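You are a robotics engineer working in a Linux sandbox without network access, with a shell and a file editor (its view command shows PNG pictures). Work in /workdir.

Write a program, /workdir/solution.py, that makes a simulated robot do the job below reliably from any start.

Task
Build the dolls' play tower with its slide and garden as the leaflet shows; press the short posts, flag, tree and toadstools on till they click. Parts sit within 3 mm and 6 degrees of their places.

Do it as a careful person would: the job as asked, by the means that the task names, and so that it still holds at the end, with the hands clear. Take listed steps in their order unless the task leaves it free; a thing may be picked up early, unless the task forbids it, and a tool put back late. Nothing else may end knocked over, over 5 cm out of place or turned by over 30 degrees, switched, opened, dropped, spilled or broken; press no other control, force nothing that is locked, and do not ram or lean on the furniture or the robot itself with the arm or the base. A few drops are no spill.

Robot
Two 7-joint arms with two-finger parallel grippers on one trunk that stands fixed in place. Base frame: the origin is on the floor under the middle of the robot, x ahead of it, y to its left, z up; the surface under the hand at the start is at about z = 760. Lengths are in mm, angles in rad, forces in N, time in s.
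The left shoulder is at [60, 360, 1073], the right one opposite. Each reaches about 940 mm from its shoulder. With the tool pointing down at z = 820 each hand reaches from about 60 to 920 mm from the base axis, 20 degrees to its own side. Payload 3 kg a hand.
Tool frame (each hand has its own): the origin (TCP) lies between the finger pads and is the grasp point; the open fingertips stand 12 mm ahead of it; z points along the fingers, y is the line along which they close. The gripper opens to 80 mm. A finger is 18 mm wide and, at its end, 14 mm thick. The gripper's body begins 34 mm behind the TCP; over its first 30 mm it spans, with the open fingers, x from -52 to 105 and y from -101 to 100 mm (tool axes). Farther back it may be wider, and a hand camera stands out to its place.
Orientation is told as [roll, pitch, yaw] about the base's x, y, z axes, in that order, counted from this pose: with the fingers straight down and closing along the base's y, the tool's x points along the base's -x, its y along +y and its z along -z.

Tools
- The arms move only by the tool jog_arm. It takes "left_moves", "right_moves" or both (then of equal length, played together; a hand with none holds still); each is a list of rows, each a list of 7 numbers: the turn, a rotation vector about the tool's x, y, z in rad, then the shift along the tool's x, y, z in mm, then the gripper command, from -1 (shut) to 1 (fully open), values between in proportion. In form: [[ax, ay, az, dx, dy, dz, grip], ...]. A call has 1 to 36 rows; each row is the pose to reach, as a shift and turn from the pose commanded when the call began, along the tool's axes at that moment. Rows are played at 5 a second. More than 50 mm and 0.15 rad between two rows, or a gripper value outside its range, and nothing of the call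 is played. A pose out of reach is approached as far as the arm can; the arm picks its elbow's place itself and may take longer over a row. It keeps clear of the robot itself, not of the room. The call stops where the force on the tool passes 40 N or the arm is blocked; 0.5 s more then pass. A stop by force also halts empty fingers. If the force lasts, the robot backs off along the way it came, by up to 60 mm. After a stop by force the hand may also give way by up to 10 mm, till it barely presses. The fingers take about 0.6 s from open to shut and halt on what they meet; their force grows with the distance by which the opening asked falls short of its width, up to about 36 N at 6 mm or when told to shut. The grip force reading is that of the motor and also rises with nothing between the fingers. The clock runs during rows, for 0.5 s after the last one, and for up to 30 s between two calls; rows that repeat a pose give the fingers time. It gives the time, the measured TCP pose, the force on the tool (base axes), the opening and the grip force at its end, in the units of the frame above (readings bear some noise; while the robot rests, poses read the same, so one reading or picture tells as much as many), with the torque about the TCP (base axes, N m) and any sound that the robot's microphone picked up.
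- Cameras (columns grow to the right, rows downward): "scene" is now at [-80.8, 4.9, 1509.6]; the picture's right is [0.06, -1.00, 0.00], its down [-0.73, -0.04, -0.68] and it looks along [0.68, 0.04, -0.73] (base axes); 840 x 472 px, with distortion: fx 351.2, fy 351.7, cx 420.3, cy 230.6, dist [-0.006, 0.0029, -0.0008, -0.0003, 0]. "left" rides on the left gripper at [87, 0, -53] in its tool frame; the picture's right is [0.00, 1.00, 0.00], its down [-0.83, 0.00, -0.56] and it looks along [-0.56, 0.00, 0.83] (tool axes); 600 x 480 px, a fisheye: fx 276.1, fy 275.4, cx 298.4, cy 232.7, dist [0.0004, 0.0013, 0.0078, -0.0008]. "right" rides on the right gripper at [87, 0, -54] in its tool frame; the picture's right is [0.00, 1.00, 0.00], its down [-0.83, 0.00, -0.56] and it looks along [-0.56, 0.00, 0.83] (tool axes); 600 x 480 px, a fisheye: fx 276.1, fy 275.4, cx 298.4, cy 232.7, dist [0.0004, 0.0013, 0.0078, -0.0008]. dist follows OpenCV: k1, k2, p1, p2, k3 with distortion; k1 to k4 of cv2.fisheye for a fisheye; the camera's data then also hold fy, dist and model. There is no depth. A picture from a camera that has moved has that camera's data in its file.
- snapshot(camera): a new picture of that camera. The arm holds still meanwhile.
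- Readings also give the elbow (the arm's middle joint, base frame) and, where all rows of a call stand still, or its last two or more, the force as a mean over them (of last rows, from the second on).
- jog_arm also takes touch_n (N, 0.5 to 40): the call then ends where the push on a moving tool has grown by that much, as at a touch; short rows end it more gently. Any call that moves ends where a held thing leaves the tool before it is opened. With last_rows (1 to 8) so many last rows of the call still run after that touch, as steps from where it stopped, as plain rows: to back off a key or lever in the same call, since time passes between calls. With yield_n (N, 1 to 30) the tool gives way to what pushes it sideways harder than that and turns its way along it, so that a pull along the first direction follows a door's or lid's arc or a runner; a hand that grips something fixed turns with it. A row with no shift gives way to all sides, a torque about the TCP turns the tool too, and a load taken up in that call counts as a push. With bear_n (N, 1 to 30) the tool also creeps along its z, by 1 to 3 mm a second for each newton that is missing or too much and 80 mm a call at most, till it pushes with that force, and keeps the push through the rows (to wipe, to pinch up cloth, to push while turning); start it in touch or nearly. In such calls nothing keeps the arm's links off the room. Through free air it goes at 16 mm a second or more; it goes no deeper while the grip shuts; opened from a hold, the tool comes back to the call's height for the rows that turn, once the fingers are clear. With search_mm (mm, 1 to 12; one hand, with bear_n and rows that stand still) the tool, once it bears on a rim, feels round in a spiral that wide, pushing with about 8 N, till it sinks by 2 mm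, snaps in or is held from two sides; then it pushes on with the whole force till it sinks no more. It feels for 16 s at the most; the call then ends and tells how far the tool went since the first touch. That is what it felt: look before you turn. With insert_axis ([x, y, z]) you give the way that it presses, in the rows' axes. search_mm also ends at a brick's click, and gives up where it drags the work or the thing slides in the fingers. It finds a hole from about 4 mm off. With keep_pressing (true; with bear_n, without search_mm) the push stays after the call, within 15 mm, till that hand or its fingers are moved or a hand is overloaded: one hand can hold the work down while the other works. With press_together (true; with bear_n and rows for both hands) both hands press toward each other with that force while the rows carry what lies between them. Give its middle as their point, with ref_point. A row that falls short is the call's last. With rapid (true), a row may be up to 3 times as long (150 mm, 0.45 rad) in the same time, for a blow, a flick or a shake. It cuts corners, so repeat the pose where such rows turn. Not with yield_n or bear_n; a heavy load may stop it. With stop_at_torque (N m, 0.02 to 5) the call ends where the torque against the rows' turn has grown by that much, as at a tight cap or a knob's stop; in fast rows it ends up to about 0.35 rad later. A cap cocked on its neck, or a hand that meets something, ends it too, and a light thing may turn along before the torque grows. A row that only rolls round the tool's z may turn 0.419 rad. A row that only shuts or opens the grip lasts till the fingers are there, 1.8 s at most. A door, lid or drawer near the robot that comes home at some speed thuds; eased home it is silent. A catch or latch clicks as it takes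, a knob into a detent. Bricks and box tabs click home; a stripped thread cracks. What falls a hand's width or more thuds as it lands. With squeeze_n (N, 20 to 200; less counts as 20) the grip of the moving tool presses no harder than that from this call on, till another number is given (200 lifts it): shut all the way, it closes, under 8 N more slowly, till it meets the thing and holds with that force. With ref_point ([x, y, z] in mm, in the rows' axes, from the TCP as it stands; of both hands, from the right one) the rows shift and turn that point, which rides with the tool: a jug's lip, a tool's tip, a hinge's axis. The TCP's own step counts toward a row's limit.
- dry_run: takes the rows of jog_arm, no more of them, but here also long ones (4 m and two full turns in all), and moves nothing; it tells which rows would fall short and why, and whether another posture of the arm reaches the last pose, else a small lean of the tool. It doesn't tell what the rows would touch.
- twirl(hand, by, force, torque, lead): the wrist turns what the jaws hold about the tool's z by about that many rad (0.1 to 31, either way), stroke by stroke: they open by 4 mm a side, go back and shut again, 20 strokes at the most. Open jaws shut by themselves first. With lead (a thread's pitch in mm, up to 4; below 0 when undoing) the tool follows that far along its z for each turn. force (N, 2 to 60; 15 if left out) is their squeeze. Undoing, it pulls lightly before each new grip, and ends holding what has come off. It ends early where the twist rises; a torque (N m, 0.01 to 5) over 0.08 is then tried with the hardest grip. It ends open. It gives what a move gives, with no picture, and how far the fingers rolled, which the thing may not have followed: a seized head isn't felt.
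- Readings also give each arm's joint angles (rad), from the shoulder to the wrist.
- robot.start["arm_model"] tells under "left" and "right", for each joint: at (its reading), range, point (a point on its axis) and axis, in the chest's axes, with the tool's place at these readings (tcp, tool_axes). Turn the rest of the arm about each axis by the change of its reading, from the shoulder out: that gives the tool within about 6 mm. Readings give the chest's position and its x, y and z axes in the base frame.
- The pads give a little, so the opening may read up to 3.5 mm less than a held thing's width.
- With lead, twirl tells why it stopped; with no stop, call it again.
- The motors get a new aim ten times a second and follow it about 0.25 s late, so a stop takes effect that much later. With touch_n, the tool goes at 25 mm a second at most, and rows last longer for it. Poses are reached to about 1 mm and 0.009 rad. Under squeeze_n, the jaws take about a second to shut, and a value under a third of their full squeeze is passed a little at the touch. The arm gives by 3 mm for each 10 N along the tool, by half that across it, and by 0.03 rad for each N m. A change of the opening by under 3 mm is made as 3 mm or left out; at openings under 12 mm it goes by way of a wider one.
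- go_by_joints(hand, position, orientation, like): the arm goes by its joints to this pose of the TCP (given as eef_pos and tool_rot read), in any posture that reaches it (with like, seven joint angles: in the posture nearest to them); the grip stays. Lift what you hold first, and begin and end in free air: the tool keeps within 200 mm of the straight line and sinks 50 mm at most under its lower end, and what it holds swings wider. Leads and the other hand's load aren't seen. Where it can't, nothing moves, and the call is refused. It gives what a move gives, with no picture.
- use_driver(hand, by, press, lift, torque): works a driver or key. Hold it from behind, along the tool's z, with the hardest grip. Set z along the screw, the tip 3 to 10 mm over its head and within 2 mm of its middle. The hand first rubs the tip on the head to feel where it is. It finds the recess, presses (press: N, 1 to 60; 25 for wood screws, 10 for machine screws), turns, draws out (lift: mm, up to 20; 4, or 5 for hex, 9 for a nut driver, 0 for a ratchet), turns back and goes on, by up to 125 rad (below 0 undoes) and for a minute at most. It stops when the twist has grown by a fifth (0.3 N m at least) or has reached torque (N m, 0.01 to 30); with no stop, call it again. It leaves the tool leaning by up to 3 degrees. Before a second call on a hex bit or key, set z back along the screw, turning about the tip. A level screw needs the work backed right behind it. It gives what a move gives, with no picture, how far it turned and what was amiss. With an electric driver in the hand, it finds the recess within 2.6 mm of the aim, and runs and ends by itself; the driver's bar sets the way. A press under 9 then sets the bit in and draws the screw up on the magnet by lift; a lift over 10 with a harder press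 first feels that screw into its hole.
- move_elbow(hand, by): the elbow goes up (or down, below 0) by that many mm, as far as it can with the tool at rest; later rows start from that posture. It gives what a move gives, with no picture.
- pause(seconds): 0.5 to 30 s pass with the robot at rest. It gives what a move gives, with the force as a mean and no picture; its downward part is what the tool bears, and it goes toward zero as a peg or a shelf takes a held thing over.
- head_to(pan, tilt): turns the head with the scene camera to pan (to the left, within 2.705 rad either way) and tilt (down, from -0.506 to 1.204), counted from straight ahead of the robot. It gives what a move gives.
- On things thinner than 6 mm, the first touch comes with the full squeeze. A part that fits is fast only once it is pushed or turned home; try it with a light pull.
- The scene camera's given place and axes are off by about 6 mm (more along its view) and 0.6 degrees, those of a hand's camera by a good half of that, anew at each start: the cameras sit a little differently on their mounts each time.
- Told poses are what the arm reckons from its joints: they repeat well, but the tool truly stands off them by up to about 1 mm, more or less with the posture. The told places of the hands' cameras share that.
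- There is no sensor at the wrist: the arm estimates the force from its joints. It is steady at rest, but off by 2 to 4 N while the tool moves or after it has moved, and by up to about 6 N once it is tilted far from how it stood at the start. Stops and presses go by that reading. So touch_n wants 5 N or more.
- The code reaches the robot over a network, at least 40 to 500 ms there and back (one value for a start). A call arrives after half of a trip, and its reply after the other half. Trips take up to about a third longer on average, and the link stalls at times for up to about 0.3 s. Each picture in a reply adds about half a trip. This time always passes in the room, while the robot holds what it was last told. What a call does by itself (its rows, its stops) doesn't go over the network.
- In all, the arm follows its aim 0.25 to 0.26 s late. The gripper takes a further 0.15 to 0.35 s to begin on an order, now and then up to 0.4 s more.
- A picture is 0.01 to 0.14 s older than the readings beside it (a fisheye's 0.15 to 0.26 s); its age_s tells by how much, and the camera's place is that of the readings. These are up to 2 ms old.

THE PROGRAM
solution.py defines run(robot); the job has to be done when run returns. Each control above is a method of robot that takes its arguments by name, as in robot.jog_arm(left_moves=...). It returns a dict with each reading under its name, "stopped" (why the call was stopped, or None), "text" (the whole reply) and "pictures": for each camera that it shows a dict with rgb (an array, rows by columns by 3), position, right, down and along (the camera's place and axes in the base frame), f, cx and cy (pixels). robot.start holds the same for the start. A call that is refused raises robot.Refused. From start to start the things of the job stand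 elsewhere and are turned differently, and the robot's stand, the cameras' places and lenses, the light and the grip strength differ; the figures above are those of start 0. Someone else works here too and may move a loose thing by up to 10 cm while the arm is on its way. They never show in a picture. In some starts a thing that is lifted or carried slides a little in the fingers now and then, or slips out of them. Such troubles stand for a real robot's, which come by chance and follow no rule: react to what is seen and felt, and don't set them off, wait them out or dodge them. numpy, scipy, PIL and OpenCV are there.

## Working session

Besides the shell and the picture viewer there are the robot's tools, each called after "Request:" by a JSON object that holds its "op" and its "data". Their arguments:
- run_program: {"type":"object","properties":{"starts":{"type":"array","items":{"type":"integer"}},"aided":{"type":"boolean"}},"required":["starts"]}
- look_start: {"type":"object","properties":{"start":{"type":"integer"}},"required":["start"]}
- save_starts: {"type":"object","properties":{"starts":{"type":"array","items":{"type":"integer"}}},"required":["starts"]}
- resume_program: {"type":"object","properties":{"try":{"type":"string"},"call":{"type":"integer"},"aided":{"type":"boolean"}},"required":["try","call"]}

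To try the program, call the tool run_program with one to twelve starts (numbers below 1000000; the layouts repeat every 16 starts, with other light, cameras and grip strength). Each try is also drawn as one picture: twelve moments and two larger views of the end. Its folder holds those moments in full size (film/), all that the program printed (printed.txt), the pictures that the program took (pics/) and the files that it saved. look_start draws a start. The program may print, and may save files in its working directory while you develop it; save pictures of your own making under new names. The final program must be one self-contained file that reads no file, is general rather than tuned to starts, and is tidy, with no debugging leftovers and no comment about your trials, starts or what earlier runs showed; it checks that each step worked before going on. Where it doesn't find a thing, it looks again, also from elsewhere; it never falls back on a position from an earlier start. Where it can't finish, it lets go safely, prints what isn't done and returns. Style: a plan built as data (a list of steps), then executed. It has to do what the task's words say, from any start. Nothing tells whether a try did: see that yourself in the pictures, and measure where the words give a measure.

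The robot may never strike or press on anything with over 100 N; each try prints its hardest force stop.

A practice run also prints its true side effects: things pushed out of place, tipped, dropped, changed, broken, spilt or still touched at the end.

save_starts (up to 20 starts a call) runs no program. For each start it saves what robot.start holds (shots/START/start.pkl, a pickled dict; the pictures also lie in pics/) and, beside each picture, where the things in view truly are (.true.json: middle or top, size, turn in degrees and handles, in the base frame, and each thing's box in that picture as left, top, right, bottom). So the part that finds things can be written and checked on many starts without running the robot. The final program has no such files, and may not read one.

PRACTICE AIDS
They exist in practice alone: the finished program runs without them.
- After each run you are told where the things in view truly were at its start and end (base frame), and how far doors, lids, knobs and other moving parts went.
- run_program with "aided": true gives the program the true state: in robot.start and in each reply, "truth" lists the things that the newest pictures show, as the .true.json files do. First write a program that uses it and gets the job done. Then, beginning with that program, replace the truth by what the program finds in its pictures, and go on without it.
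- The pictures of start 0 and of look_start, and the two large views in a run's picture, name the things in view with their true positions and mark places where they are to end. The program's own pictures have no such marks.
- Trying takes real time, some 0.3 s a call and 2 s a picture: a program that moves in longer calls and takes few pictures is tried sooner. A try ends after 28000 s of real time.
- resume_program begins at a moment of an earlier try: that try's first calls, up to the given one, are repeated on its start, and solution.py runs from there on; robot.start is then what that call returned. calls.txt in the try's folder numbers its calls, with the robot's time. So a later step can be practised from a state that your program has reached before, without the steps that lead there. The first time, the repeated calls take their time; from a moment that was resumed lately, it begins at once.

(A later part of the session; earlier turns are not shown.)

```bash
cd /workdir; cat src/e_table.py
```

```text
# ---------------------------------------------------------------------------
# What lies on the table, as far as the pictures have shown it
# ---------------------------------------------------------------------------

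# The shares of an outline that have to lie on edges for a fit to count, and to be beyond doubt.
GOOD_SHARE, SURE_SHARE = 0.45, 0.65
# How far a thing may be expected from its pose: shifts along x, y, z and turns about them.
LYING = (6, 6, 1.0, 0.003, 0.003, 0.12)
SEATED = (1, 1, 4, 0.02, 0.02, 0.05)
ANYHOW = (6, 6, 6, 0.15, 0.15, 0.15)


@dataclass(eq=False)
class Thing:
    kind: Kind
    pose: np.ndarray
    doubt: float = 6.0        # how far off the pose may be
    step: Step = None         # the step that built it in
    clicked: bool = False
    lost: bool = False
    searches: int = 0

    @property
    def middle(self):
        return apply(self.pose, self.kind.solid.middle)

    def outside(self, points):
        """How far the points lie beside the thing's outline on the table; below 0 within it."""
        return (np.abs(apply(inverse(self.pose), points)[..., :2]) - self.kind.solid.high[:2]).max(-1)


def varied(kind, pose, values):
    """The pose, shifted and turned about the kind's middle along the axes in which it is given."""
    middle = apply(pose, kind.solid.middle)
    return shift(*middle) @ nudge(values) @ shift(*-middle) @ pose


def offset_between(kind, pose, other):
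    """The distance and the angle between two poses of a kind, leaving out the turns that do not change it."""
    gap = float(np.linalg.norm(apply(pose, kind.solid.middle) - apply(other, kind.solid.middle)))
    if not kind.folds:
        return gap, lean(inverse(pose) @ other)
    return gap, min(angle_between(pose @ alike, other) for alike in kind.turns)


def aligned(kind, pose, like):
    """Of the poses in which the kind looks the same as at pose, the one that is turned most nearly as like is."""
    if kind.folds:
        return min((pose @ alike for alike in kind.turns), key=lambda option: angle_between(option, like))
    between = inverse(pose) @ like
    return pose @ turn(z=math.atan2(between[1, 0] - between[0, 1], between[0, 0] + between[1, 1]))


class Table:
    def __init__(self):
        self.height = 760.0
        self.plate = None
        self.trays, self.parts = [], []
        self.clutter = np.zeros((0, 3), np.float32)
        self.bare_spots, self.holders = [], []

    @property
    def things(self):
        return self.parts + [self.plate] * (self.plate is not None)

    def level(self, pose):
        """The pose that lies flat on the table where the given one does."""
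        return shift(*pose[:2, 3], self.height) @ turn(z=heading(pose))

    def floor(self, points):
        """The height of the table, tray or plate under the points."""
        heights = np.full(points.shape[:-1], self.height)
        for tray in self.trays:
            heights[tray.outside(points) < 0] = self.height + TRAY_FLOOR
        if self.plate:
            heights[self.plate.outside(points) < 0] = self.height + PLATE_TOP
        return heights

    def beyond_work(self, points):
        """How far the points lie beside or behind the trays and the plate, where other people's things stand."""
        bases = self.trays + [self.plate] * (self.plate is not None)
        if not bases:
            return np.full(points.shape[:-1], 200.0)
        gaps = np.min([base.outside(points) for base in bases], axis=0)
        front = min(apply(base.pose, base.kind.solid.corners)[:, 0].min() for base in bases)
        return np.minimum(gaps, points[..., 0] - front)

    def map_clutter(self, views):
        """Keeps the points near the work that stand on the table and through which no view shows a bare surface."""
        grid = level_grid(8.0)[:, :, None] + np.outer(self.height + np.arange(16, 270, 8.0), UP)
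        beyond = self.beyond_work(grid[:, :, 0])
        nearby = (beyond > 8) & (beyond < 140)
        points = grid[nearby]
        hidden, bare = np.zeros(points.shape[:2]), np.zeros(points.shape[:2], bool)
        for view in views:
            pixels = view.pixels(apply(inverse(view.pose), points))
            shown = sample(view.open_part, pixels) > 0.9
            surface = np.maximum.reduce([view.likely(colour) for colour in ("white", "sand", "lawn")])
            clear = sample(cv2.blur(surface, (7, 7)), pixels) > 0.85
            bare |= shown & clear
            hidden += shown & ~clear
        filled = np.zeros(grid.shape[:3], bool)
        filled[nearby] = ~bare & (hidden >= 3)
        lumps = ndimage.label(ndimage.binary_dilation(filled), np.ones((3, 3, 3)))[0]
        self.clutter = grid[filled & np.isin(lumps, lumps[:, :, :3])].astype(np.float32)

    def map_bare_spots(self, views):
        """Keeps places in front of the work where the table is bare all round."""
        grid = level_grid(8.0) + UP * self.height
        votes, voters = 0, 0.5
        for view in views:
            pixels = view.pixels(apply(inverse(view.pose), grid))
            shown = sample(view.open_part, pixels) > 0.9
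            votes, voters = votes + shown * sample(view.likely("white"), pixels), voters + shown
        bare = ndimage.binary_erosion(votes / voters > 0.6, np.ones((17, 17)), border_value=1)
        spots = grid[::7, ::7][bare[::7, ::7]]
        self.bare_spots = spots[(self.beyond_work(spots) < 0) & (np.abs(spots[:, 1]) < 330)]

    def obstacles(self, without=(), ahead=()):
        """Points all over the things that the hand and its load must keep clear of, once the steps ahead are done."""
        clouds = [apply(thing.pose, thing.kind.solid.surface) for thing in self.parts if thing not in without]
        clouds += [apply(self.seat(step), step.kind.solid.surface) for step in ahead]
        if self.plate:
            clouds.append(apply(self.plate.pose, PLATE.solid.surface[PLATE.solid.surface[:, 2] > PLATE_TOP + 1]))
        clouds += [apply(tray.pose, TRAY_RIM.surface) for tray in self.trays]
        return np.vstack(clouds + [[0, 0, 0]]).astype(np.float32)

    def blockers(self, view, kind, pose, without=None):
        """The hand and the things that may hide a part of the kind at this pose, in the camera's frame."""
        to_camera = inverse(view.pose)
        target = apply(to_camera @ pose, kind.solid.middle)
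        found = [(view.hand, to_camera @ view.tool)]
        for thing in self.parts:
            middle, radius = apply(to_camera, thing.middle), thing.kind.solid.radius
            along = np.clip(middle @ unit(target), 0, np.linalg.norm(target))
            if thing is not without and np.linalg.norm(middle - along * unit(target)) < radius + kind.solid.radius:
                found.append((thing.kind.solid, to_camera @ thing.pose))
        return found

    def sights(self, views, kind, pose, without=None):
        """What there is to fit of a kind at about this pose."""
        looks = kind.looks + [(PLATE_HOLES, "dark")] * (kind is PLATE)
        return [(view, shape, colour, blockers) for view in views
                for blockers in [self.blockers(view, kind, pose, without)] for shape, colour in looks]

    def fitted(self, views, kind, pose, sigmas=LYING, reaches=(6, 3, 2), without=None):
        """The pose near the given one that the views show, and how well they do."""
        sights = self.sights(views, kind, pose, without)
        to_cameras = [inverse(sight[0].pose) for sight in sights]

        def poses_at(values):
            moved = varied(kind, pose, values)
            return [to_camera @ moved for to_camera in to_cameras]

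        result = fit(sights, poses_at, sigmas, reaches)
        return varied(kind, pose, result.values), result

    def overlaps(self, kind, pose, without=None):
        """Whether a kind at this pose would be in the same place as a known thing."""
        points = apply(pose, kind.solid.surface[::5])
        middle = apply(pose, kind.solid.middle)
        for thing in self.trays if kind is TRAY else self.parts:
            apart = np.linalg.norm(thing.middle - middle)
            if thing is without or thing.lost or apart > thing.kind.solid.radius + kind.solid.radius:
                continue
            if apart < 10 or (thing.kind.solid.gap(apply(inverse(thing.pose), points)) < -1).mean() > 0.03:
                return True
        return False

    def search(self, views, kind, allowed=None, rests=None, without=None):
        """Yields the poses at which the views show the kind, best guess first; allowed picks the places to try."""
        if kind in (TRAY, PLATE):
            found = flat_guesses(views, kind, self.height)
        else:
            found = [guess for rest in rests or [shift(z=kind.raised)] for guess in guesses(views, kind, rest, self.floor, allowed)]
        found.sort(key=lambda guess: -guess[0])
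        tried = []
        while found and found[0][0] > 0.15 and len(tried) < 10:
            place = apply(found[0][1], kind.solid.middle)
            here = [np.linalg.norm(apply(pose, kind.solid.middle) - place) < 0.6 * kind.solid.radius for _, pose in found]
            rivals = []
            for (score, pose), near in zip(found, here):
                if near and score > 0.6 * found[0][0] and len(rivals) < 4:
                    if all(offset_between(kind, pose, rival)[1] > 0.45 for rival in rivals):
                        rivals.append(pose)
            found = [guess for guess, near in zip(found, here) if not near]
            tried.append(place)
            fits = [self.fitted(views, kind, pose, reaches=(8, 5, 3, 2), without=without) for pose in rivals]
            pose, result = max(fits, key=lambda pair: pair[1].matched * pair[1].share)
            if result.share > (0.3 if kind is TRAY else GOOD_SHARE) and result.matched > 25 and not self.overlaps(kind, pose, without):
                yield pose, result

    def locate(self, views, thing, allowed):
        """Seeks a lost thing in the views, however it may lie. Tells whether it was found."""
        kind, found = thing.kind, []
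        for rests in [None] + [[rest] for rest in kind.rests if kind is not PLATE]:
            for pose, result in islice(self.search(views, kind, allowed, rests, thing), 2):
                free, better = self.fitted(views, kind, pose, ANYHOW, (8, 5, 3, 2), thing)
                found.append((free, better) if better.matched > 1.15 * result.matched else (pose, result))
        trace("locate", kind.name, *[f"{p[:3, 3].round()} {lean(p) / DEG:.0f} {r.share:.2f} {r.matched:.0f}" for p, r in found])
        if found:
            self.update(thing, max(found, key=lambda pair: pair[1].matched * pair[1].share ** 2)[0], 4.0)
        return bool(found)

    def update(self, thing, pose, doubt):
        thing.doubt, thing.lost, thing.searches = doubt, False, 0
        if thing is self.plate:
            self.move_plate(pose)
        else:
            thing.pose = aligned(thing.kind, pose, thing.pose)

    def follow(self, view, thing):
        """Brings a thing's pose up to date from a view. Tells whether it is not where it was."""
        kind, sight = thing.kind, view.pose[:3, 3] - thing.middle
        doubt = 2 + sight @ sight / (60 * max(sight[2], 1))
        if doubt > 14:
            return False
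        pose, result = self.fitted([view], kind, thing.pose, reaches=(10, 5, 3, 2), without=thing)
        if result.sought < 50:
            return False
        if result.share < SURE_SHARE:
            rest = shift(*-thing.pose[:2, 3], -self.floor(thing.middle[None])[0]) @ thing.pose
            for other, better in islice(self.search([view], kind, around(thing.middle, 130), [rest], thing), 1):
                if better.share > max(result.share + 0.15, SURE_SHARE):
                    pose, result = other, better
        if result.share < GOOD_SHARE:
            trace("unsure", kind.name, round(result.share, 2), round(result.sought), round(doubt))
            thing.lost = result.share < 0.25
            return thing.lost
        gap, angle = offset_between(kind, thing.pose, pose)
        moved = gap > doubt + thing.doubt or (angle > 0.2 and result.share > SURE_SHARE)
        if moved:
            trace("moved", kind.name, (pose - thing.pose)[:3, 3], round(angle, 2), round(result.share, 2), round(doubt))
        if moved or doubt < 1.2 * thing.doubt:
            self.update(thing, pose, doubt)
        return moved

    def review(self, view, things):
        """Follows those of the things that are loose, and raises Changed if one of them has been moved."""
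        moved = [thing.kind.name for thing in things if not (thing.step or thing.lost) and self.follow(view, thing)]
        if moved:
            raise Changed(f"not where it was: {', '.join(moved)}")

    def seat(self, step):
        return self.plate.pose @ step.seat

    def sits(self, part, step):
        gap, angle = offset_between(part.kind, part.pose, self.seat(step))
        return part.kind is step.kind and not part.lost and gap < 3.5 and angle < 0.1

    def depth(self, part):
        """How deep the part stands in one of its seats."""
        offsets = [(step, (part.pose - self.seat(step))[:3, 3]) for step in PLAN if step.kind is part.kind]
        return max([step.travel - z for step, (x, y, z) in offsets if math.hypot(x, y) < 6 and z > -6] + [0.0])

    def stands(self, part):
        """Lists (cost, pose) where the part could be set aside upright, best first."""
        others = np.array([other.middle[:2] for other in self.parts if other is not part]
                          + [self.seat(step)[:2, 3] for step in PLAN])
        found = [(4.0, pose) for kind, pose in self.holders
                 if kind is part.kind and np.linalg.norm(others - pose[:2, 3], axis=1).min() > 20]
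        for spot in self.bare_spots if part.kind.stands else []:
            room = np.linalg.norm(others - spot[:2], axis=1).min()
            cost = (max(170 - room, 0) / 30) ** 2 + (np.linalg.norm(spot - self.plate.middle) / 300) ** 2
            yaws = np.arange(0, 2 * math.pi / part.kind.folds, math.pi / 2) if part.kind.folds else [0]
            found += [(cost, shift(*spot) @ turn(z=yaw)) for yaw in yaws]
        return sorted(found, key=lambda stand: stand[0])[:20]

    def move_plate(self, pose):
        """Takes a new pose of the plate, with what is built on it."""
        pose = self.level(pose)
        for part in self.parts:
            if part.step:
                part.pose = pose @ inverse(self.plate.pose) @ part.pose
        self.plate.pose = pose


def anywhere(points):
    return np.ones(points.shape[:-1], bool)


def around(place, radius):
    return lambda points: np.linalg.norm(points[..., :2] - place[:2], axis=-1) < radius
```

```bash
cd /workdir; cat src/f_planner.py src/g_survey.py
```

```text
# ---------------------------------------------------------------------------
# Choosing grips and ways
# ---------------------------------------------------------------------------

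# The least gap that each of the hand's boxes keeps from other things.
BOX_GAPS = np.array([1.5, 2, 2, 3, 4, 4, 5, 5, 6, 8], np.float32)
FOREARM_RADIUS = 70.0
GREATEST_LEAN = 62 * DEG
TILTS = [0] + [sign * tilt for tilt in [*range(8, 65, 8), *range(75, 166, 15)] for sign in (1, -1)] + [180]
# How far back along its fingers the hand stops to look before it takes a part and after it has let go.
STAND_OFF = shift(z=-45)
# How far a part rises plumb once it is free of what held it.
LIFT = 14.0


def box_gaps(boxes, points):
    """The distance from each box, mirrored in y, to the nearest of the points."""
    points = points[(points[:, 2] < 45) & (np.abs(points[:, :2]) < 145).all(1)]
    x, y, z = points[:, 0], np.abs(points[:, 1]), points[:, 2]
    squares = sum(np.maximum(np.maximum(boxes[:, 0, k, None] - along, along - boxes[:, 1, k, None]), 0) ** 2
                  for k, along in enumerate((x, y, z)))
    return np.sqrt(squares.min(1, initial=900))


def in_frame(pose, points):
    return (points - pose[:3, 3].astype(np.float32)) @ pose[:3, :3].astype(np.float32)


@cache
def swept_boxes(opening):
    """The hand's boxes with all the room that they pass through on the way in along the fingers."""
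    boxes = hand_boxes(opening).copy()
    boxes[:, 0, 2] = -400
    return boxes


@cache
def hand_corners(opening):
    corners = np.array([box(*corners.T) for corners in hand_boxes(opening)])
    return np.concatenate([corners, corners * [1, -1, 1]], axis=1)


@dataclass(eq=False)
class Grip:
    pinch: Pinch
    frame: np.ndarray         # at the pinch, with y from pad to pad, in the part's frame
    tool: np.ndarray          # in the part's frame
    opening: float
    cost: float


@cache
def grips(kind):
    """The ways in which the hand fits round a kind of part, simplest first."""
    found = []
    for pinch in kind.pinches:
        for yaw in pinch.yaws:
            for tilt in TILTS:
                for rank, back in enumerate(pinch.backs):
                    frame = shift(*pinch.point) @ turn(z=yaw * DEG)
                    tool = frame @ turn(y=tilt * DEG) @ FINGERS_DOWN @ shift(z=-back)
                    cost = pinch.cost + 0.6 * rank + min((tilt / 25) ** 2, 2 + abs(tilt) / 20)
                    grip = Grip(pinch, frame, tool, max(pinch.width + 11, 15.0), cost)
                    points = in_frame(tool, kind.solid.surface.astype(np.float32))
                    if (box_gaps(swept_boxes(grip.opening), points).min() > 1
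                            and box_gaps(hand_boxes(pinch.width + 1)[1:], points).min() > 0.5):
                        found.append(grip)
    return sorted(found, key=lambda grip: grip.cost)


def presses(kind):
    """The ways in which the fingertips can stand just over a kind of part to press on it."""
    height, opening = kind.head
    pinch = Pinch((0, 0, height), opening)
    frames = [shift(z=height + 5) @ turn(z=yaw) for yaw in (0, math.pi)]
    return [Grip(pinch, frame, frame @ turn(y=tilt * DEG) @ FINGERS_DOWN @ shift(z=-12), opening, (tilt / 8) ** 2)
            for frame in frames for tilt in TILTS[:7]]


@dataclass
class Reach:
    """One hand's way to hold a part where it lies, or where it is to lie."""
    arm: Arm
    grip: Grip
    part: np.ndarray
    tool: np.ndarray
    cost: float


@dataclass
class Move:
    """A part's way from where it lies to its seat, or to where it is set aside."""
    part: Thing
    take: Reach
    put: Reach
    cost: float
    step: Step = None


class Planner:
    """Judges poses and ways of the hands among the things on the table, leaving out those that are handled."""

    def __init__(self, table, *handled, ahead=()):
        self.table = table
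        self.points = table.obstacles(handled, ahead)
        self.crops, self.known = {}, {}

    def near(self, pose):
        """The obstacles and the clutter that a hand at about this pose could touch."""
        cell = tuple((pose[:3, 3] / 20).round())
        if cell not in self.crops:
            middle = np.array(cell) * 20
            self.crops[cell] = [points[(np.linalg.norm(points[:, :2] - middle[:2], axis=1) < 300) & (points[:, 2] > middle[2] - 90)]
                                for points in (self.points, self.table.clutter)]
        return self.crops[cell]

    def room(self, arm, pose, opening, swept=False):
        """By how much the hand and forearm stay clear of the kit and the surface, and of the clutter."""
        boxes = swept_boxes(opening) if swept else hand_boxes(opening)
        corners = apply(pose, hand_corners(opening))
        above = (corners[..., 2] - self.table.floor(corners)).min(1) - BOX_GAPS
        if above.min() < 0:
            return float(above.min()), 0.0
        forearm = arm.forearm(pose).astype(np.float32)
        rooms = []
        for points in self.near(pose):
            high = points[points[:, 2] > forearm[:, 2].min() - FOREARM_RADIUS - 25]
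            to_forearm = np.linalg.norm(high[:, None] - forearm, axis=2).min(initial=forearm[:, 2].min() - self.table.height - 30)
            rooms.append(min((box_gaps(boxes, in_frame(pose, points)) - BOX_GAPS).min(), to_forearm - FOREARM_RADIUS))
        return float(min(rooms[0], above[2:].min())), float(rooms[1])

    def overhang(self, pose, opening):
        """How far the hand stands out low over the part of the table where other things are."""
        corners = apply(pose, hand_corners(opening)).reshape(-1, 3)
        lowness = np.clip((self.table.height + 270 - corners[:, 2]) / 120, 0, 1)
        return float(max((self.table.beyond_work(corners) * lowness).max(), 0))

    def strain(self, arm, pose, opening, lift, bound):
        """How awkward a pose is from which the hand rises straight by lift; infinite if that is over bound."""
        raised = shift(z=lift) @ pose
        if pose[2, 2] > -math.cos(GREATEST_LEAN) or not all(map(arm.reaches, (pose, raised, pose @ STAND_OFF))):
            return math.inf
        spin = arm.spin(pose)
        cost = ((max(abs(arm.stretch(raised) - 490) - 160, 0) / 40) ** 2 + 0.05 * abs(spin)
                + max(1 - min(spin - SPIN_RANGE[0], SPIN_RANGE[1] - spin) / 0.4, 0) ** 2
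                + (max(self.overhang(pose, opening) - 20, 0) / 45) ** 2
                + sum(3.0 for bad in arm.failures if distance(pose, bad) < 15 and angle_between(pose, bad) < 0.2))
        for at in (pose, raised):
            if cost >= bound:
                return math.inf
            room, to_clutter = self.room(arm, at, opening, swept=True)
            cost += 0.5 * (max(7 - room, 0) / 4) ** 2 + (max(12 - to_clutter, 0) / 4) ** 2 if room >= 0 else math.inf
        return cost if cost < bound else math.inf

    def reach(self, arm, grip, kind, pose, lift, bound=math.inf, taking=False):
        """The least awkward way to hold a part at a pose with this grip, or None."""
        key = arm, grip, pose.tobytes(), lift
        best, tried = self.known.get(key, (None, 0.0))
        if not best and tried < bound:
            tried, cant = bound, grip.pinch.cant * DEG * taking
            for askew in (0, cant, -cant) if cant else (0,):
                for alike in kind.turns:
                    tool, extra = pose @ alike @ grip.tool @ turn(x=askew), 3.0 * (askew != 0)
                    cost = extra + self.strain(arm, tool, grip.opening, lift, (best.cost if best else bound) - extra)
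                    if cost < math.inf:
                        best = Reach(arm, grip, pose @ alike, tool, cost)
            self.known[key] = best, tried
        return best if best and best.cost < bound else None

    def transfer(self, arms, part, target, travel, bound):
        """The best move under a bound of cost that brings a part to a pose in one grip, or None."""
        best, lift = None, self.table.depth(part) + LIFT
        for grip in grips(part.kind):
            for arm in arms:
                take = self.reach(arm, grip, part.kind, part.pose, lift, bound - grip.cost, taking=True)
                put = take and self.reach(arm, grip, part.kind, target, travel + LIFT, bound - grip.cost - take.cost)
                if put:
                    best = Move(part, take, put, grip.cost + take.cost + put.cost)
                    bound = best.cost
        return best

    @cached_property
    def tree(self):
        return cKDTree(np.vstack([self.points, self.table.clutter]))

    def least_room(self, arm, poses, opening, load):
        """The least room along the poses for the hand and for its load, given as points in the tool's frame."""
        least = math.inf
        for pose in poses:
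            least = min(least, *self.room(arm, pose, opening))
            if load is not None:
                points = apply(pose, load)
                least = min(least, self.tree.query(points, distance_upper_bound=30)[0].min() - 2,
                            (points[:, 2] - self.table.floor(points)).min())
        return least

    def way_up(self, arm, pose, height, opening, load=None):
        """Waypoints from a pose up to a height, plumb or back along the fingers."""
        rise = max(height - pose[2, 3], 0)
        ways = []
        for direction in (UP, -pose[:3, 2])[::1 if load is not None else -1]:
            poses = [shift(*direction * part / direction[2]) @ pose for part in np.linspace(0, rise, int(rise / 12) + 2)]
            way = [within for within in poses if arm.reaches(within)][-1:] + [arm.drawn_in(poses[-1])]
            room = self.least_room(arm, arm.through([pose] + way, 12)[1:], opening, load)
            ways.append((room, way))
            if room > 3:
                break
        return max(ways, key=lambda pair: pair[0])[1]

    def route(self, arm, goal, opening, load=None):
        """Waypoints up from where the hand is, across and down to the goal."""
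        lowest = max(arm.pose[2, 3], goal[2, 3])
        for height in np.arange(lowest, max(lowest + 1, self.table.height + 480), 20):
            up, down = (self.way_up(arm, end, height, opening, load) for end in (arm.pose, goal))
            across = arm.through([up[-1], down[-1]], 25)
            overhangs = [self.overhang(pose, opening) for pose in across]
            if (max(overhangs) < max(overhangs[0], overhangs[-1], 25) + 10 and all(map(arm.reaches, across[1:]))
                    and all(self.least_room(arm, [pose], opening, load) > 16 for pose in across)):
                return up + down[::-1] + [goal]
        raise Trouble("there is no free way for the hand")


# ---------------------------------------------------------------------------
# Moving about and looking
# ---------------------------------------------------------------------------

# Views round a place: the spin and tilt of the hand (degrees) and the camera's distance.
CALIBRATION_VIEWS = [(0, 0, 260), (75, 25, 215), (0, -18, 290), (-85, 5, 250), (-170, 32, 200), (-170, 0, 250)]
SEARCH_VIEWS = [(0, 20, 270), (-85, 5, 270), (-170, 15, 250)]
LOOKOUTS = [(540, 330), (620, 110), (760, 330), (420, 200)]
# The pictures tell the table's height no better than this; within it, the told height holds.
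HEIGHT_DOUBT = 3.5
# How far the tool may truly stand from its told pose.
POSTURE_SLACK = (0.6, 0.6, 0.6, 0.0015, 0.0015, 0.0015)


class Surveyor:
    """Moves the hands freely and keeps the table's state up to date."""

    def __init__(self, robot):
        self.arms = [Arm(robot, "left"), Arm(robot, "right")]
        self.table = Table()
        self.hold = None

    def upright(self, arm, x, y, height):
        """The pose with the fingers down at a height above the table, as nearly as the arm reaches."""
        return arm.drawn_in(arm.posed(np.array([x, y, self.table.height + height]), -UP, 0.0))

    def travel(self, arm, goal):
        """Takes a hand, with what it holds, to a pose in free air."""
        hold = self.hold
        if hold and hold.arm is arm:
            arm.move(Planner(self.table, hold.part).route(arm, goal, hold.width, hold.load), 30)
        else:
            arm.move(Planner(self.table).route(arm, goal, arm.opening), 38)

    def look(self, arm):
        view = arm.look()
        if self.hold:
            self.hold.part.pose = self.hold.pose
        return view

    def glance(self, arm, pose):
        """A view from a pose, or from as near to it as the hand gets."""
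        planner = Planner(self.table)
        for _ in range(12):
            if min(planner.room(arm, pose, FULL_OPENING)) > 20 + 40 * bool(self.hold):
                break
            pose = arm.drawn_in(shift(z=20) @ pose)
        with suppress(Trouble):
            self.travel(arm, pose)
        return self.look(arm)

    def look_round(self, arm, place, outlooks):
        self.call_up(arm)
        return [self.glance(arm, arm.outlook(place, away, spin * DEG, tilt * DEG)) for spin, tilt, away in outlooks]

    def park(self, arm):
        rest = self.upright(arm, 380, arm.side * 520, 340)
        if distance(arm.pose, rest) > 20:
            self.travel(arm, rest)

    def call_up(self, arm):
        """Gets the other hand out of the way."""
        for other in self.arms:
            if other is not arm:
                self.park(other)

    def nearest_arm(self, place):
        return self.hold.arm if self.hold else min(self.arms, key=lambda arm: np.linalg.norm(arm.shoulder - place))

    def find_bases(self):
        """Finds the plate and the trays; gives the views that were taken."""
        table, views = self.table, []
        for x, y in LOOKOUTS:
            for arm in sorted(self.arms, key=lambda arm: -abs(arm.pose[1, 3])):
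                if abs(y) < 250:
                    self.call_up(arm)
                views.append(self.glance(arm, self.upright(arm, x, arm.side * y, 330)))
            table.plate = next((Thing(PLATE, pose) for pose, _ in table.search(views, PLATE)), None)
            table.trays = []
            for pose, _ in table.search(views, TRAY):
                table.trays.append(Thing(TRAY, pose))
            if table.plate and len(table.trays) >= 2:
                break
        if not table.plate:
            raise Trouble("the plate is not to be seen")
        return views

    def calibrate(self, arm, views):
        """Finds how the camera really sits on the hand, from the finger pads and the plate in these views."""
        table = self.table
        for leeway, reaches in ((3.0, (20, 12, 6, 3)), (0.02, (4, 3, 2))):
            plate, mount = table.level(table.plate.pose), arm.mount
            sights = table.sights(views, PLATE, plate)
            pads = [(view, pad, "dark", []) for view in views for pad in OPEN_PADS]

            def poses_at(values):
                camera, moved = arm.camera @ mount @ nudge(values[:6]), varied(PLATE, plate, values[6:12])
                slack = dict(zip(views, values[12:].reshape(-1, 6)))
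                seen = {view: inverse(view.tool @ nudge(slack[view]) @ camera) @ moved for view in views}
                return [seen[sight[0]] for sight in sights] + [inverse(camera)] * len(pads)

            sigmas = (3, 3, 4, 0.007, 0.007, 0.007) + (8, 8, leeway, 0.001, 0.001, 0.05) + POSTURE_SLACK * len(views)
            result = fit(sights + pads, poses_at, sigmas, reaches)
            if result.share < SURE_SHARE:
                raise Trouble("the views of the plate do not agree")
            arm.mount = mount @ nudge(result.values[:6])
            table.plate.pose = varied(PLATE, plate, result.values[6:12])
            if abs(result.values[8]) > HEIGHT_DOUBT:
                table.height = table.plate.pose[2, 3]
        trace(arm.name, arm.mount[:3, 3], rotation_vector(arm.mount) / DEG, round(result.share, 2), table.plate.pose[:3, 3])

    def view_tray(self, arm, tray):
        x, y = tray.middle[:2]
        return [self.glance(arm, self.upright(arm, x + ahead, y + arm.side * outward, height))
                for ahead, outward, height in ((-100, -30, 220), (-30, 110, 290), (120, 90, 290), (90, -40, 220))]

    def take_stock(self, views, allowed):
        """Adds the parts of the kit that are still missing, where the views show them."""
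        for kind, count in KIT:
            missing = count - sum(part.kind is kind for part in self.table.parts)
            for pose, _ in islice(self.table.search(views, kind, allowed), missing):
                self.table.parts.append(Thing(kind, pose))

    def survey(self):
        """Finds the plate, the trays, the parts and what stands round them."""
        table = self.table
        views, tray_views = self.find_bases(), {}
        for arm in self.arms:
            views += self.look_round(arm, table.plate.middle, CALIBRATION_VIEWS)
            self.calibrate(arm, views[-len(CALIBRATION_VIEWS):])
            for tray in table.trays:
                if tray.middle[1] * arm.side > 0:
                    tray_views[tray] = self.view_tray(arm, tray)
        for tray, seen in tray_views.items():
            tray.pose = table.fitted(seen, TRAY, table.level(tray.pose), reaches=(10, 5, 3))[0]
            self.take_stock(seen, lambda points: tray.outside(points) < 5)
            views += seen
        table.map_clutter(views)
        table.map_bare_spots(views)
        table.holders = [(part.kind, part.pose) for part in table.parts if not part.kind.stands]
        for kind, count in KIT:
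            missing = count - sum(part.kind is kind for part in table.parts)
            table.parts += [Thing(kind, shift(*table.plate.middle[:2], 0), lost=True) for _ in range(missing)]

    def prepare(self):
        """Surveys the table, afresh if the views do not agree."""
        for attempts_left in (2, 1, 0):
            try:
                return self.survey()
            except Trouble as trouble:
                if not attempts_left:
                    raise
                print(f"survey: {trouble}")
                self.table = Table()

    def find(self, thing):
        """Looks for a lost thing round its last place, then over the rest of the work."""
        table = self.table
        front = [table.plate.middle + [-220, y, 0] for y in (-170, 170)]
        places = [base.middle for base in table.trays + [table.plate]] + front
        places = [thing.middle] + sorted(places, key=lambda place: np.linalg.norm(place - thing.middle))
        thing.searches += 1
        for x, y, _ in places:
            place = np.array([x, y, table.height + 20])
            views = self.look_round(self.nearest_arm(place), place, SEARCH_VIEWS)
            if table.locate(views, thing, lambda points: around(place, 260)(points) & (table.beyond_work(points) < 110)):
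                with suppress(Changed):
                    table.review(views[0], self.others(thing))
                return

    def others(self, *without):
        """The things on the table, but for these and what is held."""
        return [thing for thing in self.table.things if thing not in without and not (self.hold and thing is self.hold.part)]
```

```bash
cd /workdir; cat src/h_hands.py src/i_builder.py
```

```text
# ---------------------------------------------------------------------------
# Taking a part and setting it down
# ---------------------------------------------------------------------------

# How far a part may be expected to sit from its pose in the fingers: as it was taken, and after it has slid.
AS_TAKEN = (1.5, 0.7, 0.8, 0.01, 0.03, 0.03)
SLID = (6, 0.7, 6, 0.02, 0.25, 0.05)
SLIDES = [(0, 0, z, 0, angle, 0) for z in (0, -10) for angle in (0, 0.35, -0.35, 0.7, -0.7)][1:]
# How far the plate, and the parts that take another, may show from their poses.
PLATE_SEEN = (4, 4, 0.5, 0.002, 0.002, 0.03)
HOST_SEEN = (1.5, 1.5, 0.5, 0.004, 0.004, 0.02)
CLICK_FORCES = (18, 27, 33)
CLOSE_VIEWS = [(0, 0, 170), (-85, 5, 170), (-170, 5, 170)]


@dataclass
class Hold:
    """A part between the fingers."""
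    arm: Arm
    part: Thing
    grip: Grip
    inside: np.ndarray        # the part's pose in the tool's frame
    setbacks: int = 0

    @property
    def pose(self):
        return self.arm.pose @ self.inside

    @property
    def width(self):
        return self.grip.pinch.width

    @property
    def load(self):
        return apply(self.inside, self.part.kind.solid.surface[::3])

    @property
    def firm(self):
        """Whether the fingers still stand as far apart as the part is wide."""
        return self.arm.width > max(self.width - 4, 0.5 * self.width)

    def tool_for(self, seat, height):
        """The tool's pose at which the part stands at a height over a seat."""
        return shift(z=height) @ aligned(self.part.kind, seat, self.pose) @ inverse(self.inside)


class Handler(Surveyor):
    """Picks and places parts under the eye of the hand's camera."""

    aim = None                # the reach that a hand is on its way to

    def approach(self, part, reach):
        """Brings the open hand to a part, measuring on the way where it lies."""
        table, arm, self.aim = self.table, reach.arm, reach
        part.pose = reach.part
        relative = inverse(part.pose) @ reach.tool
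        self.call_up(arm)
        arm.opening = reach.grip.opening
        ready = reach.tool @ STAND_OFF
        way = Planner(table).way_up(arm, ready, ready[2, 3] + 60, arm.opening)
        self.travel(arm, way.pop())
        views = [self.look(arm)]
        table.review(views[-1], table.things)
        arm.ease(way + [part.pose @ relative @ STAND_OFF])
        views.append(self.look(arm))
        table.review(views[-1], [part])
        pose, result = table.fitted(views, part.kind, part.pose, (3, 3, 0.6, 0.003, 0.003, 0.1), (6, 3, 2), part)
        trace("part", result.values.round(2), round(result.share, 2), round(result.matched))
        if result.share < GOOD_SHARE:
            part.lost = True
            raise Trouble(f"the {part.kind.name} does not show clearly")
        part.pose = aligned(part.kind, pose, reach.part)
        tool = part.pose @ relative
        arm.ease([tool @ shift(z=-36), tool], 8)

    def pick(self, part, take):
        arm, grip = take.arm, take.grip
        self.approach(part, take)
        arm.grip(0)
        if abs(arm.width + 0.5 - grip.pinch.width) > min(3.5, 0.6 * grip.pinch.width):
            raise Trouble(f"the fingers shut to {arm.width:.1f} mm")
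        x, _, z = apply(inverse(arm.pose) @ part.pose, grip.pinch.point) - apply(inverse(grip.tool), grip.pinch.point)
        self.hold, part.clicked = Hold(arm, part, grip, shift(x, 0, z) @ inverse(grip.tool)), False

    def lift(self):
        hold = self.hold
        hold.part.pose = hold.pose
        hold.arm.ease([shift(z=self.table.depth(hold.part) + LIFT) @ hold.arm.pose], 8)

    def inspect_hold(self, view):
        """Measures how the part sits between the fingers."""
        hold, kind = self.hold, self.hold.part.kind
        to_camera = inverse(view.pose) @ view.tool
        sights = [(view, shape, colour, [(view.hand, to_camera)]) for shape, colour in kind.looks]

        def inside(values):
            return hold.inside @ hold.grip.frame @ nudge(values) @ inverse(hold.grip.frame)

        def fitted(sigmas, reaches, start=None):
            return fit(sights, lambda values: [to_camera @ inside(values)] * len(sights), sigmas, reaches, start)

        firm, slid = fitted(AS_TAKEN, (6, 3, 2)), fitted(SLID, (24, 12, 6, 3, 2))
        if max(firm.share, slid.share) < 0.55:
            slid = max([slid] + [fitted(SLID, (24, 12, 6, 3, 2), start) for start in SLIDES], key=lambda result: result.matched)
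        result = firm if firm.matched > 0.85 * slid.matched else slid
        trace("hold", *[f"{r.values[:3].round(1)} {(r.values[3:] / DEG).round(1)} {r.share:.2f} {r.matched:.0f}" for r in (firm, slid)], "SLID" * (result is slid))
        if not hold.firm or result.share < 0.35:
            raise Trouble("the part is not seen between the fingers")
        hold.inside = inside(result.values)
        hold.part.pose = hold.pose

    def measure_plate(self, views):
        """Brings the plate's pose up to date. Gives the shift by which the views show it off that level pose."""
        table = self.table
        table.review(views[-1], [table.plate])
        pose, result = table.fitted(views, PLATE, table.plate.pose, PLATE_SEEN, (10, 5, 3, 2))
        trace("plate", result.values[:3], result.values[3:] / DEG, round(result.share, 2), round(result.matched))
        if result.share < GOOD_SHARE:
            table.plate.lost = True
            raise Changed("the plate is not where it was")
        table.move_plate(pose)
        return pose @ inverse(table.plate.pose)

    def find_seat(self, views, step):
        """Where the part has to go, as the plate and the parts that take it show in the views."""
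        table = self.table
        seat = self.measure_plate(views) @ table.seat(step)
        sights, poses = [], []
        for host in table.parts:
            if host.step and host.kind is step.host:
                found = table.sights(views, host.kind, host.pose, host)
                sights += found
                poses += [inverse(table.seat(step)) @ host.pose] * len(found)
        if not sights:
            return seat

        def poses_at(values):
            return [inverse(sight[0].pose) @ seat @ nudge(values) @ pose for sight, pose in zip(sights, poses)]

        result = fit(sights, poses_at, HOST_SEEN, (10, 6, 3, 2))
        trace("host", result.values[:3], result.values[3:] / DEG, round(result.share, 2), round(result.matched))
        return seat @ nudge(result.values)

    def carry(self, move):
        """Brings the held part to just over its goal, measuring both on the way. Gives the goal's pose."""
        hold, step, self.aim = self.hold, move.step, move.put
        arm, kind = hold.arm, hold.part.kind
        travel = step.travel if step else HOLDER_DEPTH * (not kind.stands)
        ready = shift(z=travel + LIFT) @ move.put.tool
        way = Planner(self.table, hold.part).way_up(arm, ready, ready[2, 3] + 35, hold.width, hold.load)
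        self.travel(arm, way[-1])
        views, goal = [], move.put.part
        for height in (None, travel + LIFT, travel + 4):
            if height:
                arm.ease([hold.tool_for(goal, height)], 12)
            views = views[-1:] + [self.look(arm)]
            self.inspect_hold(views[-1])
            if not height:
                self.table.review(views[-1], self.others())
            if step:
                goal = self.find_seat(views, step)
            trace("off", (hold.pose - goal)[:3, 3], round(offset_between(kind, goal, hold.pose)[1] / DEG, 1))
            tool = hold.tool_for(goal, 0)
            if not arm.reaches(tool) or Planner(self.table, hold.part).room(arm, tool, hold.grip.opening)[0] < -2:
                raise Changed("the part has slid, so that the hand has no room")
        return goal

    def line_up(self, seat, height):
        """Brings the held part exactly over a seat, coming down to it each time so that the joints rest alike."""
        hold = self.hold
        for _ in range(3):
            goal = hold.tool_for(seat, height)
            if np.linalg.norm((hold.pose - seat)[:2, 3]) < 0.35 and angle_between(goal, hold.arm.pose) < 0.007:
                break
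            hold.arm.move([shift(z=5) @ goal, goal], 10)
        trace("lined", (hold.pose - seat)[:3, 3], round(angle_between(goal, hold.arm.pose) / DEG, 1))

    def sink(self, seat):
        """Lowers the held part till it touches. Gives its height over the seat."""
        hold = self.hold
        hold.arm.push(-UP * (max((hold.pose - seat)[2, 3], 0) + 6), 6)
        trace("sunk", (hold.pose - seat)[:3, 3], hold.arm.force)
        return (hold.pose - seat)[2, 3]

    def insert(self, seat, travel):
        """Lets the held part down into its seat, feeling for it if need be."""
        arm = self.hold.arm
        self.line_up(seat, travel + 4)
        for help_it in (None, "press", "search"):
            if help_it == "press":
                arm.press(12)
            elif help_it == "search":
                arm.play([arm.pose] * 2, bear_n=10, search_mm=4, insert_axis=[float(v) for v in -arm.pose[2, :3]])
                trace("search", (self.hold.pose - seat)[:3, 3], arm.reply["stopped"])
            if self.sink(seat) < 3.5:
                return
        raise Trouble("the part does not go in")

    def click(self, arm, heard_before):
        """Presses harder and harder till a click is heard or the fingers slide. Tells whether one was heard."""
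        lowest = arm.pose[2, 3] - 5
        for force in CLICK_FORCES:
            if arm.clicks == heard_before and arm.pose[2, 3] > lowest:
                arm.press(force)
                trace("press", force, round(arm.pose[2, 3] - lowest - 5, 1), arm.force)
        return arm.clicks > heard_before

    def release(self):
        """Opens the fingers and draws them back."""
        hold, self.hold = self.hold, None
        hold.arm.grip(hold.grip.opening)
        hold.arm.ease([hold.arm.pose @ STAND_OFF])

    def place(self, move):
        hold, step = self.hold, move.step
        arm, part = hold.arm, hold.part
        goal, heard_before = self.carry(move), arm.clicks
        if step:
            self.insert(goal, step.travel)
            if step.clicks:
                part.clicked = self.click(arm, heard_before)
            else:
                arm.press(9)
        elif part.kind.stands:
            self.sink(goal)
        else:
            self.insert(goal, HOLDER_DEPTH)
        part.pose, part.doubt = aligned(part.kind, goal, hold.pose), 2.0
        self.release()
        if step:
            self.check_seat(arm, part, step)
        else:
            self.table.review(self.look(arm), [part])

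    def measure_seated(self, views, part, step):
        """Measures a part that should be in its seat. Tells whether it is."""
        table = self.table
        seat = aligned(part.kind, table.seat(step), part.pose)
        part.pose, result = table.fitted(views, part.kind, seat, SEATED, (14, 8, 4, 2), part)
        trace("placed", step.name, result.values[:3], result.values[3:] / DEG, round(result.share, 2), round(result.matched), "plate", table.plate.pose[:3, 3])
        part.lost = result.share < GOOD_SHARE
        return table.sits(part, step)

    def check_seat(self, arm, part, step):
        """Looks whether a part sits in its seat; in doubt, from all round."""
        views = [self.look(arm)]
        self.measure_plate(views)
        if not self.measure_seated(views, part, step):
            views = self.look_round(arm, apply(self.table.seat(step), part.kind.solid.middle), CLOSE_VIEWS)
            self.measure_plate(views)
            if not self.measure_seated(views, part, step):
                pose, result = self.table.fitted(views, part.kind, part.pose, ANYHOW, (16, 8, 4, 2), part)
                part.pose, part.lost = pose, result.share < GOOD_SHARE
                raise Trouble(f"the {part.kind.name} does not sit in its place")

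    def press_home(self, part, step):
        """Presses with the fingertips on a part that stands in its seat but has not clicked."""
        planner = Planner(self.table, part)
        reaches = [planner.reach(arm, grip, part.kind, part.pose, LIFT) for arm in self.arms for grip in presses(part.kind)]
        reach = min(filter(None, reaches), key=lambda reach: reach.cost + reach.grip.cost, default=None)
        if not reach:
            raise Trouble(f"no hand can press on the {part.kind.name}")
        arm, heard_before = reach.arm, reach.arm.clicks
        self.approach(part, reach)
        arm.push(-UP * 14, 6)
        part.clicked = self.click(arm, heard_before)
        arm.ease([arm.pose @ STAND_OFF])
        self.check_seat(arm, part, step)

    def lay_down(self):
        """Lays the held part on a bare piece of the table, just as it is held."""
        hold, table = self.hold, self.table
        arm = hold.arm
        others = np.array([thing.middle for thing in self.others()])
        spot = min(table.bare_spots, default=hold.pose[:3, 3],
                   key=lambda spot: np.linalg.norm(spot - arm.pose[:3, 3]) - 3 * min(np.linalg.norm(others - spot, axis=1).min(), 150))
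        above = arm.posed(spot, unit(arm.pose[:3, 2]), arm.spin(arm.pose))
        lowest = apply(above, np.vstack([hold.load, *hand_corners(hold.width)]))[:, 2].min()
        self.travel(arm, shift(z=table.height + 30 - lowest) @ above)
        arm.touch(arm.path([shift(z=-45) @ arm.pose], 2.0), 6)
        hold.part.pose, hold.part.lost = hold.pose, True
        self.release()

    def recover(self, trouble):
        """Brings the hand that was at work into a safe state and sees what has become of the things near it."""
        hold, aim, self.aim = self.hold, self.aim, None
        if aim and not isinstance(trouble, Changed) and LEFT_THE_TOOL not in str(trouble):
            aim.arm.failures.append(aim.tool)
            if hold:
                hold.setbacks += 1
        if hold:
            hold.arm.grip(0)
            if hold.firm:
                self.lift()
                return
            self.hold, part = None, hold.part
            part.pose, part.lost = shift(z=self.table.height - hold.pose[2, 3]) @ hold.pose, True
        if aim:
            arm = aim.arm
            arm.grip(aim.grip.opening)
            if min(Planner(self.table).room(arm, arm.pose, arm.opening)) < 12:
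                arm.ease([arm.pose @ STAND_OFF])
            self.table.review(self.look(arm), self.others())


# ---------------------------------------------------------------------------
# Carrying out the plan
# ---------------------------------------------------------------------------

DETOUR_COST = 3.5
WORST_COST = 60.0
ATTEMPTS = 16
FINAL_VIEWS = [(0, -10, 260), (75, 0, 260), (-85, 0, 260), (-170, 5, 260)]


class Builder(Handler):
    """Chooses the moves for each step and sees them through."""

    def loose(self, kind=None):
        return [part for part in self.table.parts if not (part.step or part.lost) and kind in (None, part.kind)]

    def open_steps(self):
        return [step for step in PLAN if not any(part.step is step for part in self.table.parts)]

    def set_aside(self, part, bound, away_from=None):
        """The best move that stands a part where it can be taken to its seat later, or None."""
        table, best, steps = self.table, None, self.open_steps()
        step = next(step for step in steps if step.kind is part.kind)
        now, later = Planner(table, part), Planner(table, part, ahead=steps[:steps.index(step)])
        for cost, stand in table.stands(part):
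            if distance(stand, part.pose) < 15 or (away_from is not None and distance(stand, away_from) < 140):
                continue
            move = now.transfer(self.arms, part, stand, part.kind.raised, bound - cost)
            onward = move and later.transfer(self.arms, Thing(part.kind, stand), table.seat(step), step.travel,
                                             bound - cost - move.cost)
            if onward:
                best = move
                best.cost = bound = cost + move.cost + onward.cost
        return best

    def next_move(self, step):
        """The move that does the step, or one that makes way for it."""
        table, best, bound = self.table, None, WORST_COST
        seat = table.seat(step)
        for part in self.loose(step.kind):
            move = Planner(table, part).transfer(self.arms, part, seat, step.travel, bound)
            if move:
                best, bound, move.step = move, move.cost, step
        bound -= DETOUR_COST
        for part in self.loose(step.kind) if bound > 0 else []:
            move = self.set_aside(part, bound)
            if move:
                best, bound = move, move.cost
            for other in self.loose():
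                if other is not part and min(distance(other.pose, part.pose), distance(other.pose, seat)) < 140:
                    freed = Planner(table, part, other).transfer(self.arms, part, seat, step.travel, bound)
                    move = freed and self.set_aside(other, bound - freed.cost, part.pose)
                    if move:
                        best, bound = move, move.cost + freed.cost
        if not best:
            raise Trouble("no hand can bring the part to its place")
        return best

    def onward_move(self, step):
        """The move that brings the held part to its seat or else aside, in the grip that it has now, or None."""
        table, hold = self.table, self.hold
        part, best, bound = hold.part, None, WORST_COST
        goals = [(DETOUR_COST + 6 + cost, stand, None) for cost, stand in table.stands(part) if hold.setbacks < 4]
        if part.kind is step.kind and hold.setbacks < 3:
            goals.insert(0, (0.0, table.seat(step), step))
        planner, grip = Planner(table, part), replace(hold.grip, tool=inverse(hold.inside))
        for cost, goal, its_step in goals:
            put = planner.reach(hold.arm, grip, part.kind, goal, LIFT + (step.travel if its_step else 0), bound - cost)
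            if put:
                bound = cost + put.cost
                best = Move(part, None, put, bound, its_step)
        return best

    def find_lost(self, kind):
        """Looks once for each thing that has gone missing, and again for those that are needed now."""
        for thing in self.table.things[::-1]:
            needed = thing.kind is PLATE or (thing.kind is kind and not self.loose(kind))
            if thing.lost and (thing.kind is PLATE or not self.hold) and thing.searches < (3 if needed else 1):
                self.find(thing)
        if self.table.plate.lost or not (self.hold or self.loose(kind)):
            raise Trouble("what is needed is not to be found")

    def advance(self, step):
        """Does the next thing that the step needs."""
        self.find_lost(step.kind)
        seated = [part for part in self.loose(step.kind) if self.table.sits(part, step)]
        if self.hold:
            move = self.onward_move(step)
            trace("=>", move and move.step and move.step.name, move and round(move.cost, 1))
            self.place(move) if move else self.lay_down()
        elif not seated:
            move = self.next_move(step)
            trace("==", move.part.kind.name, move.step and move.step.name, move.take.arm.name, round(math.acos(-move.take.tool[2, 2]) / DEG), round(math.acos(-move.put.tool[2, 2]) / DEG), move.take.grip.pinch.point, round(move.cost, 1))
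            self.pick(move.part, move.take)
            self.lift()
            self.place(move)
        else:
            part = seated[0]
            for _ in range(2):
                if step.clicks and not part.clicked:
                    self.press_home(part, step)
            part.step, part.pose = step, aligned(part.kind, self.table.seat(step), part.pose)
        self.aim = None

    def carry_out(self, step):
        for _ in range(ATTEMPTS):
            if step not in self.open_steps():
                return
            try:
                self.advance(step)
            except Trouble as trouble:
                print(f"{step.name}: {trouble}")
                trace("TROUBLE", trouble)
                with suppress(Trouble):
                    self.recover(trouble)
        if step in self.open_steps():
            raise Trouble(f"{step.name} did not work")

    def inspect(self):
        """Looks at the tower from all round and opens again the steps whose parts are out of place and free."""
        table = self.table
        middle = table.plate.middle + 70 * UP
        views = self.look_round(self.nearest_arm(middle), middle, FINAL_VIEWS)
        with suppress(Changed):
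            self.measure_plate(views)
        hosts = {step.host for step in PLAN}
        for part in table.parts:
            step, pose = part.step, part.pose
            if not self.measure_seated(views, part, step) and part.kind not in hosts:
                part.step = None
            else:
                part.pose, part.lost = pose, False

    def finish(self):
        """Lets go of what is held and takes the hands clear."""
        with suppress(Trouble):
            if self.hold:
                self.lay_down()
        for arm in sorted(self.arms, key=lambda arm: -abs(arm.pose[1, 3])):
            with suppress(Trouble):
                self.park(arm)


def run(robot):
    builder = Builder(robot)
    try:
        builder.prepare()
        for _ in range(2):
            for step in PLAN:
                builder.carry_out(step)
            builder.inspect()
            if not builder.open_steps():
                break
    except Trouble as trouble:
        print(f"Stopped: {trouble}")
    builder.finish()
    undone = [step.name for step in builder.open_steps()]
    print(f"Not done: {', '.join(undone)}" if undone else "The play tower is built.")
```

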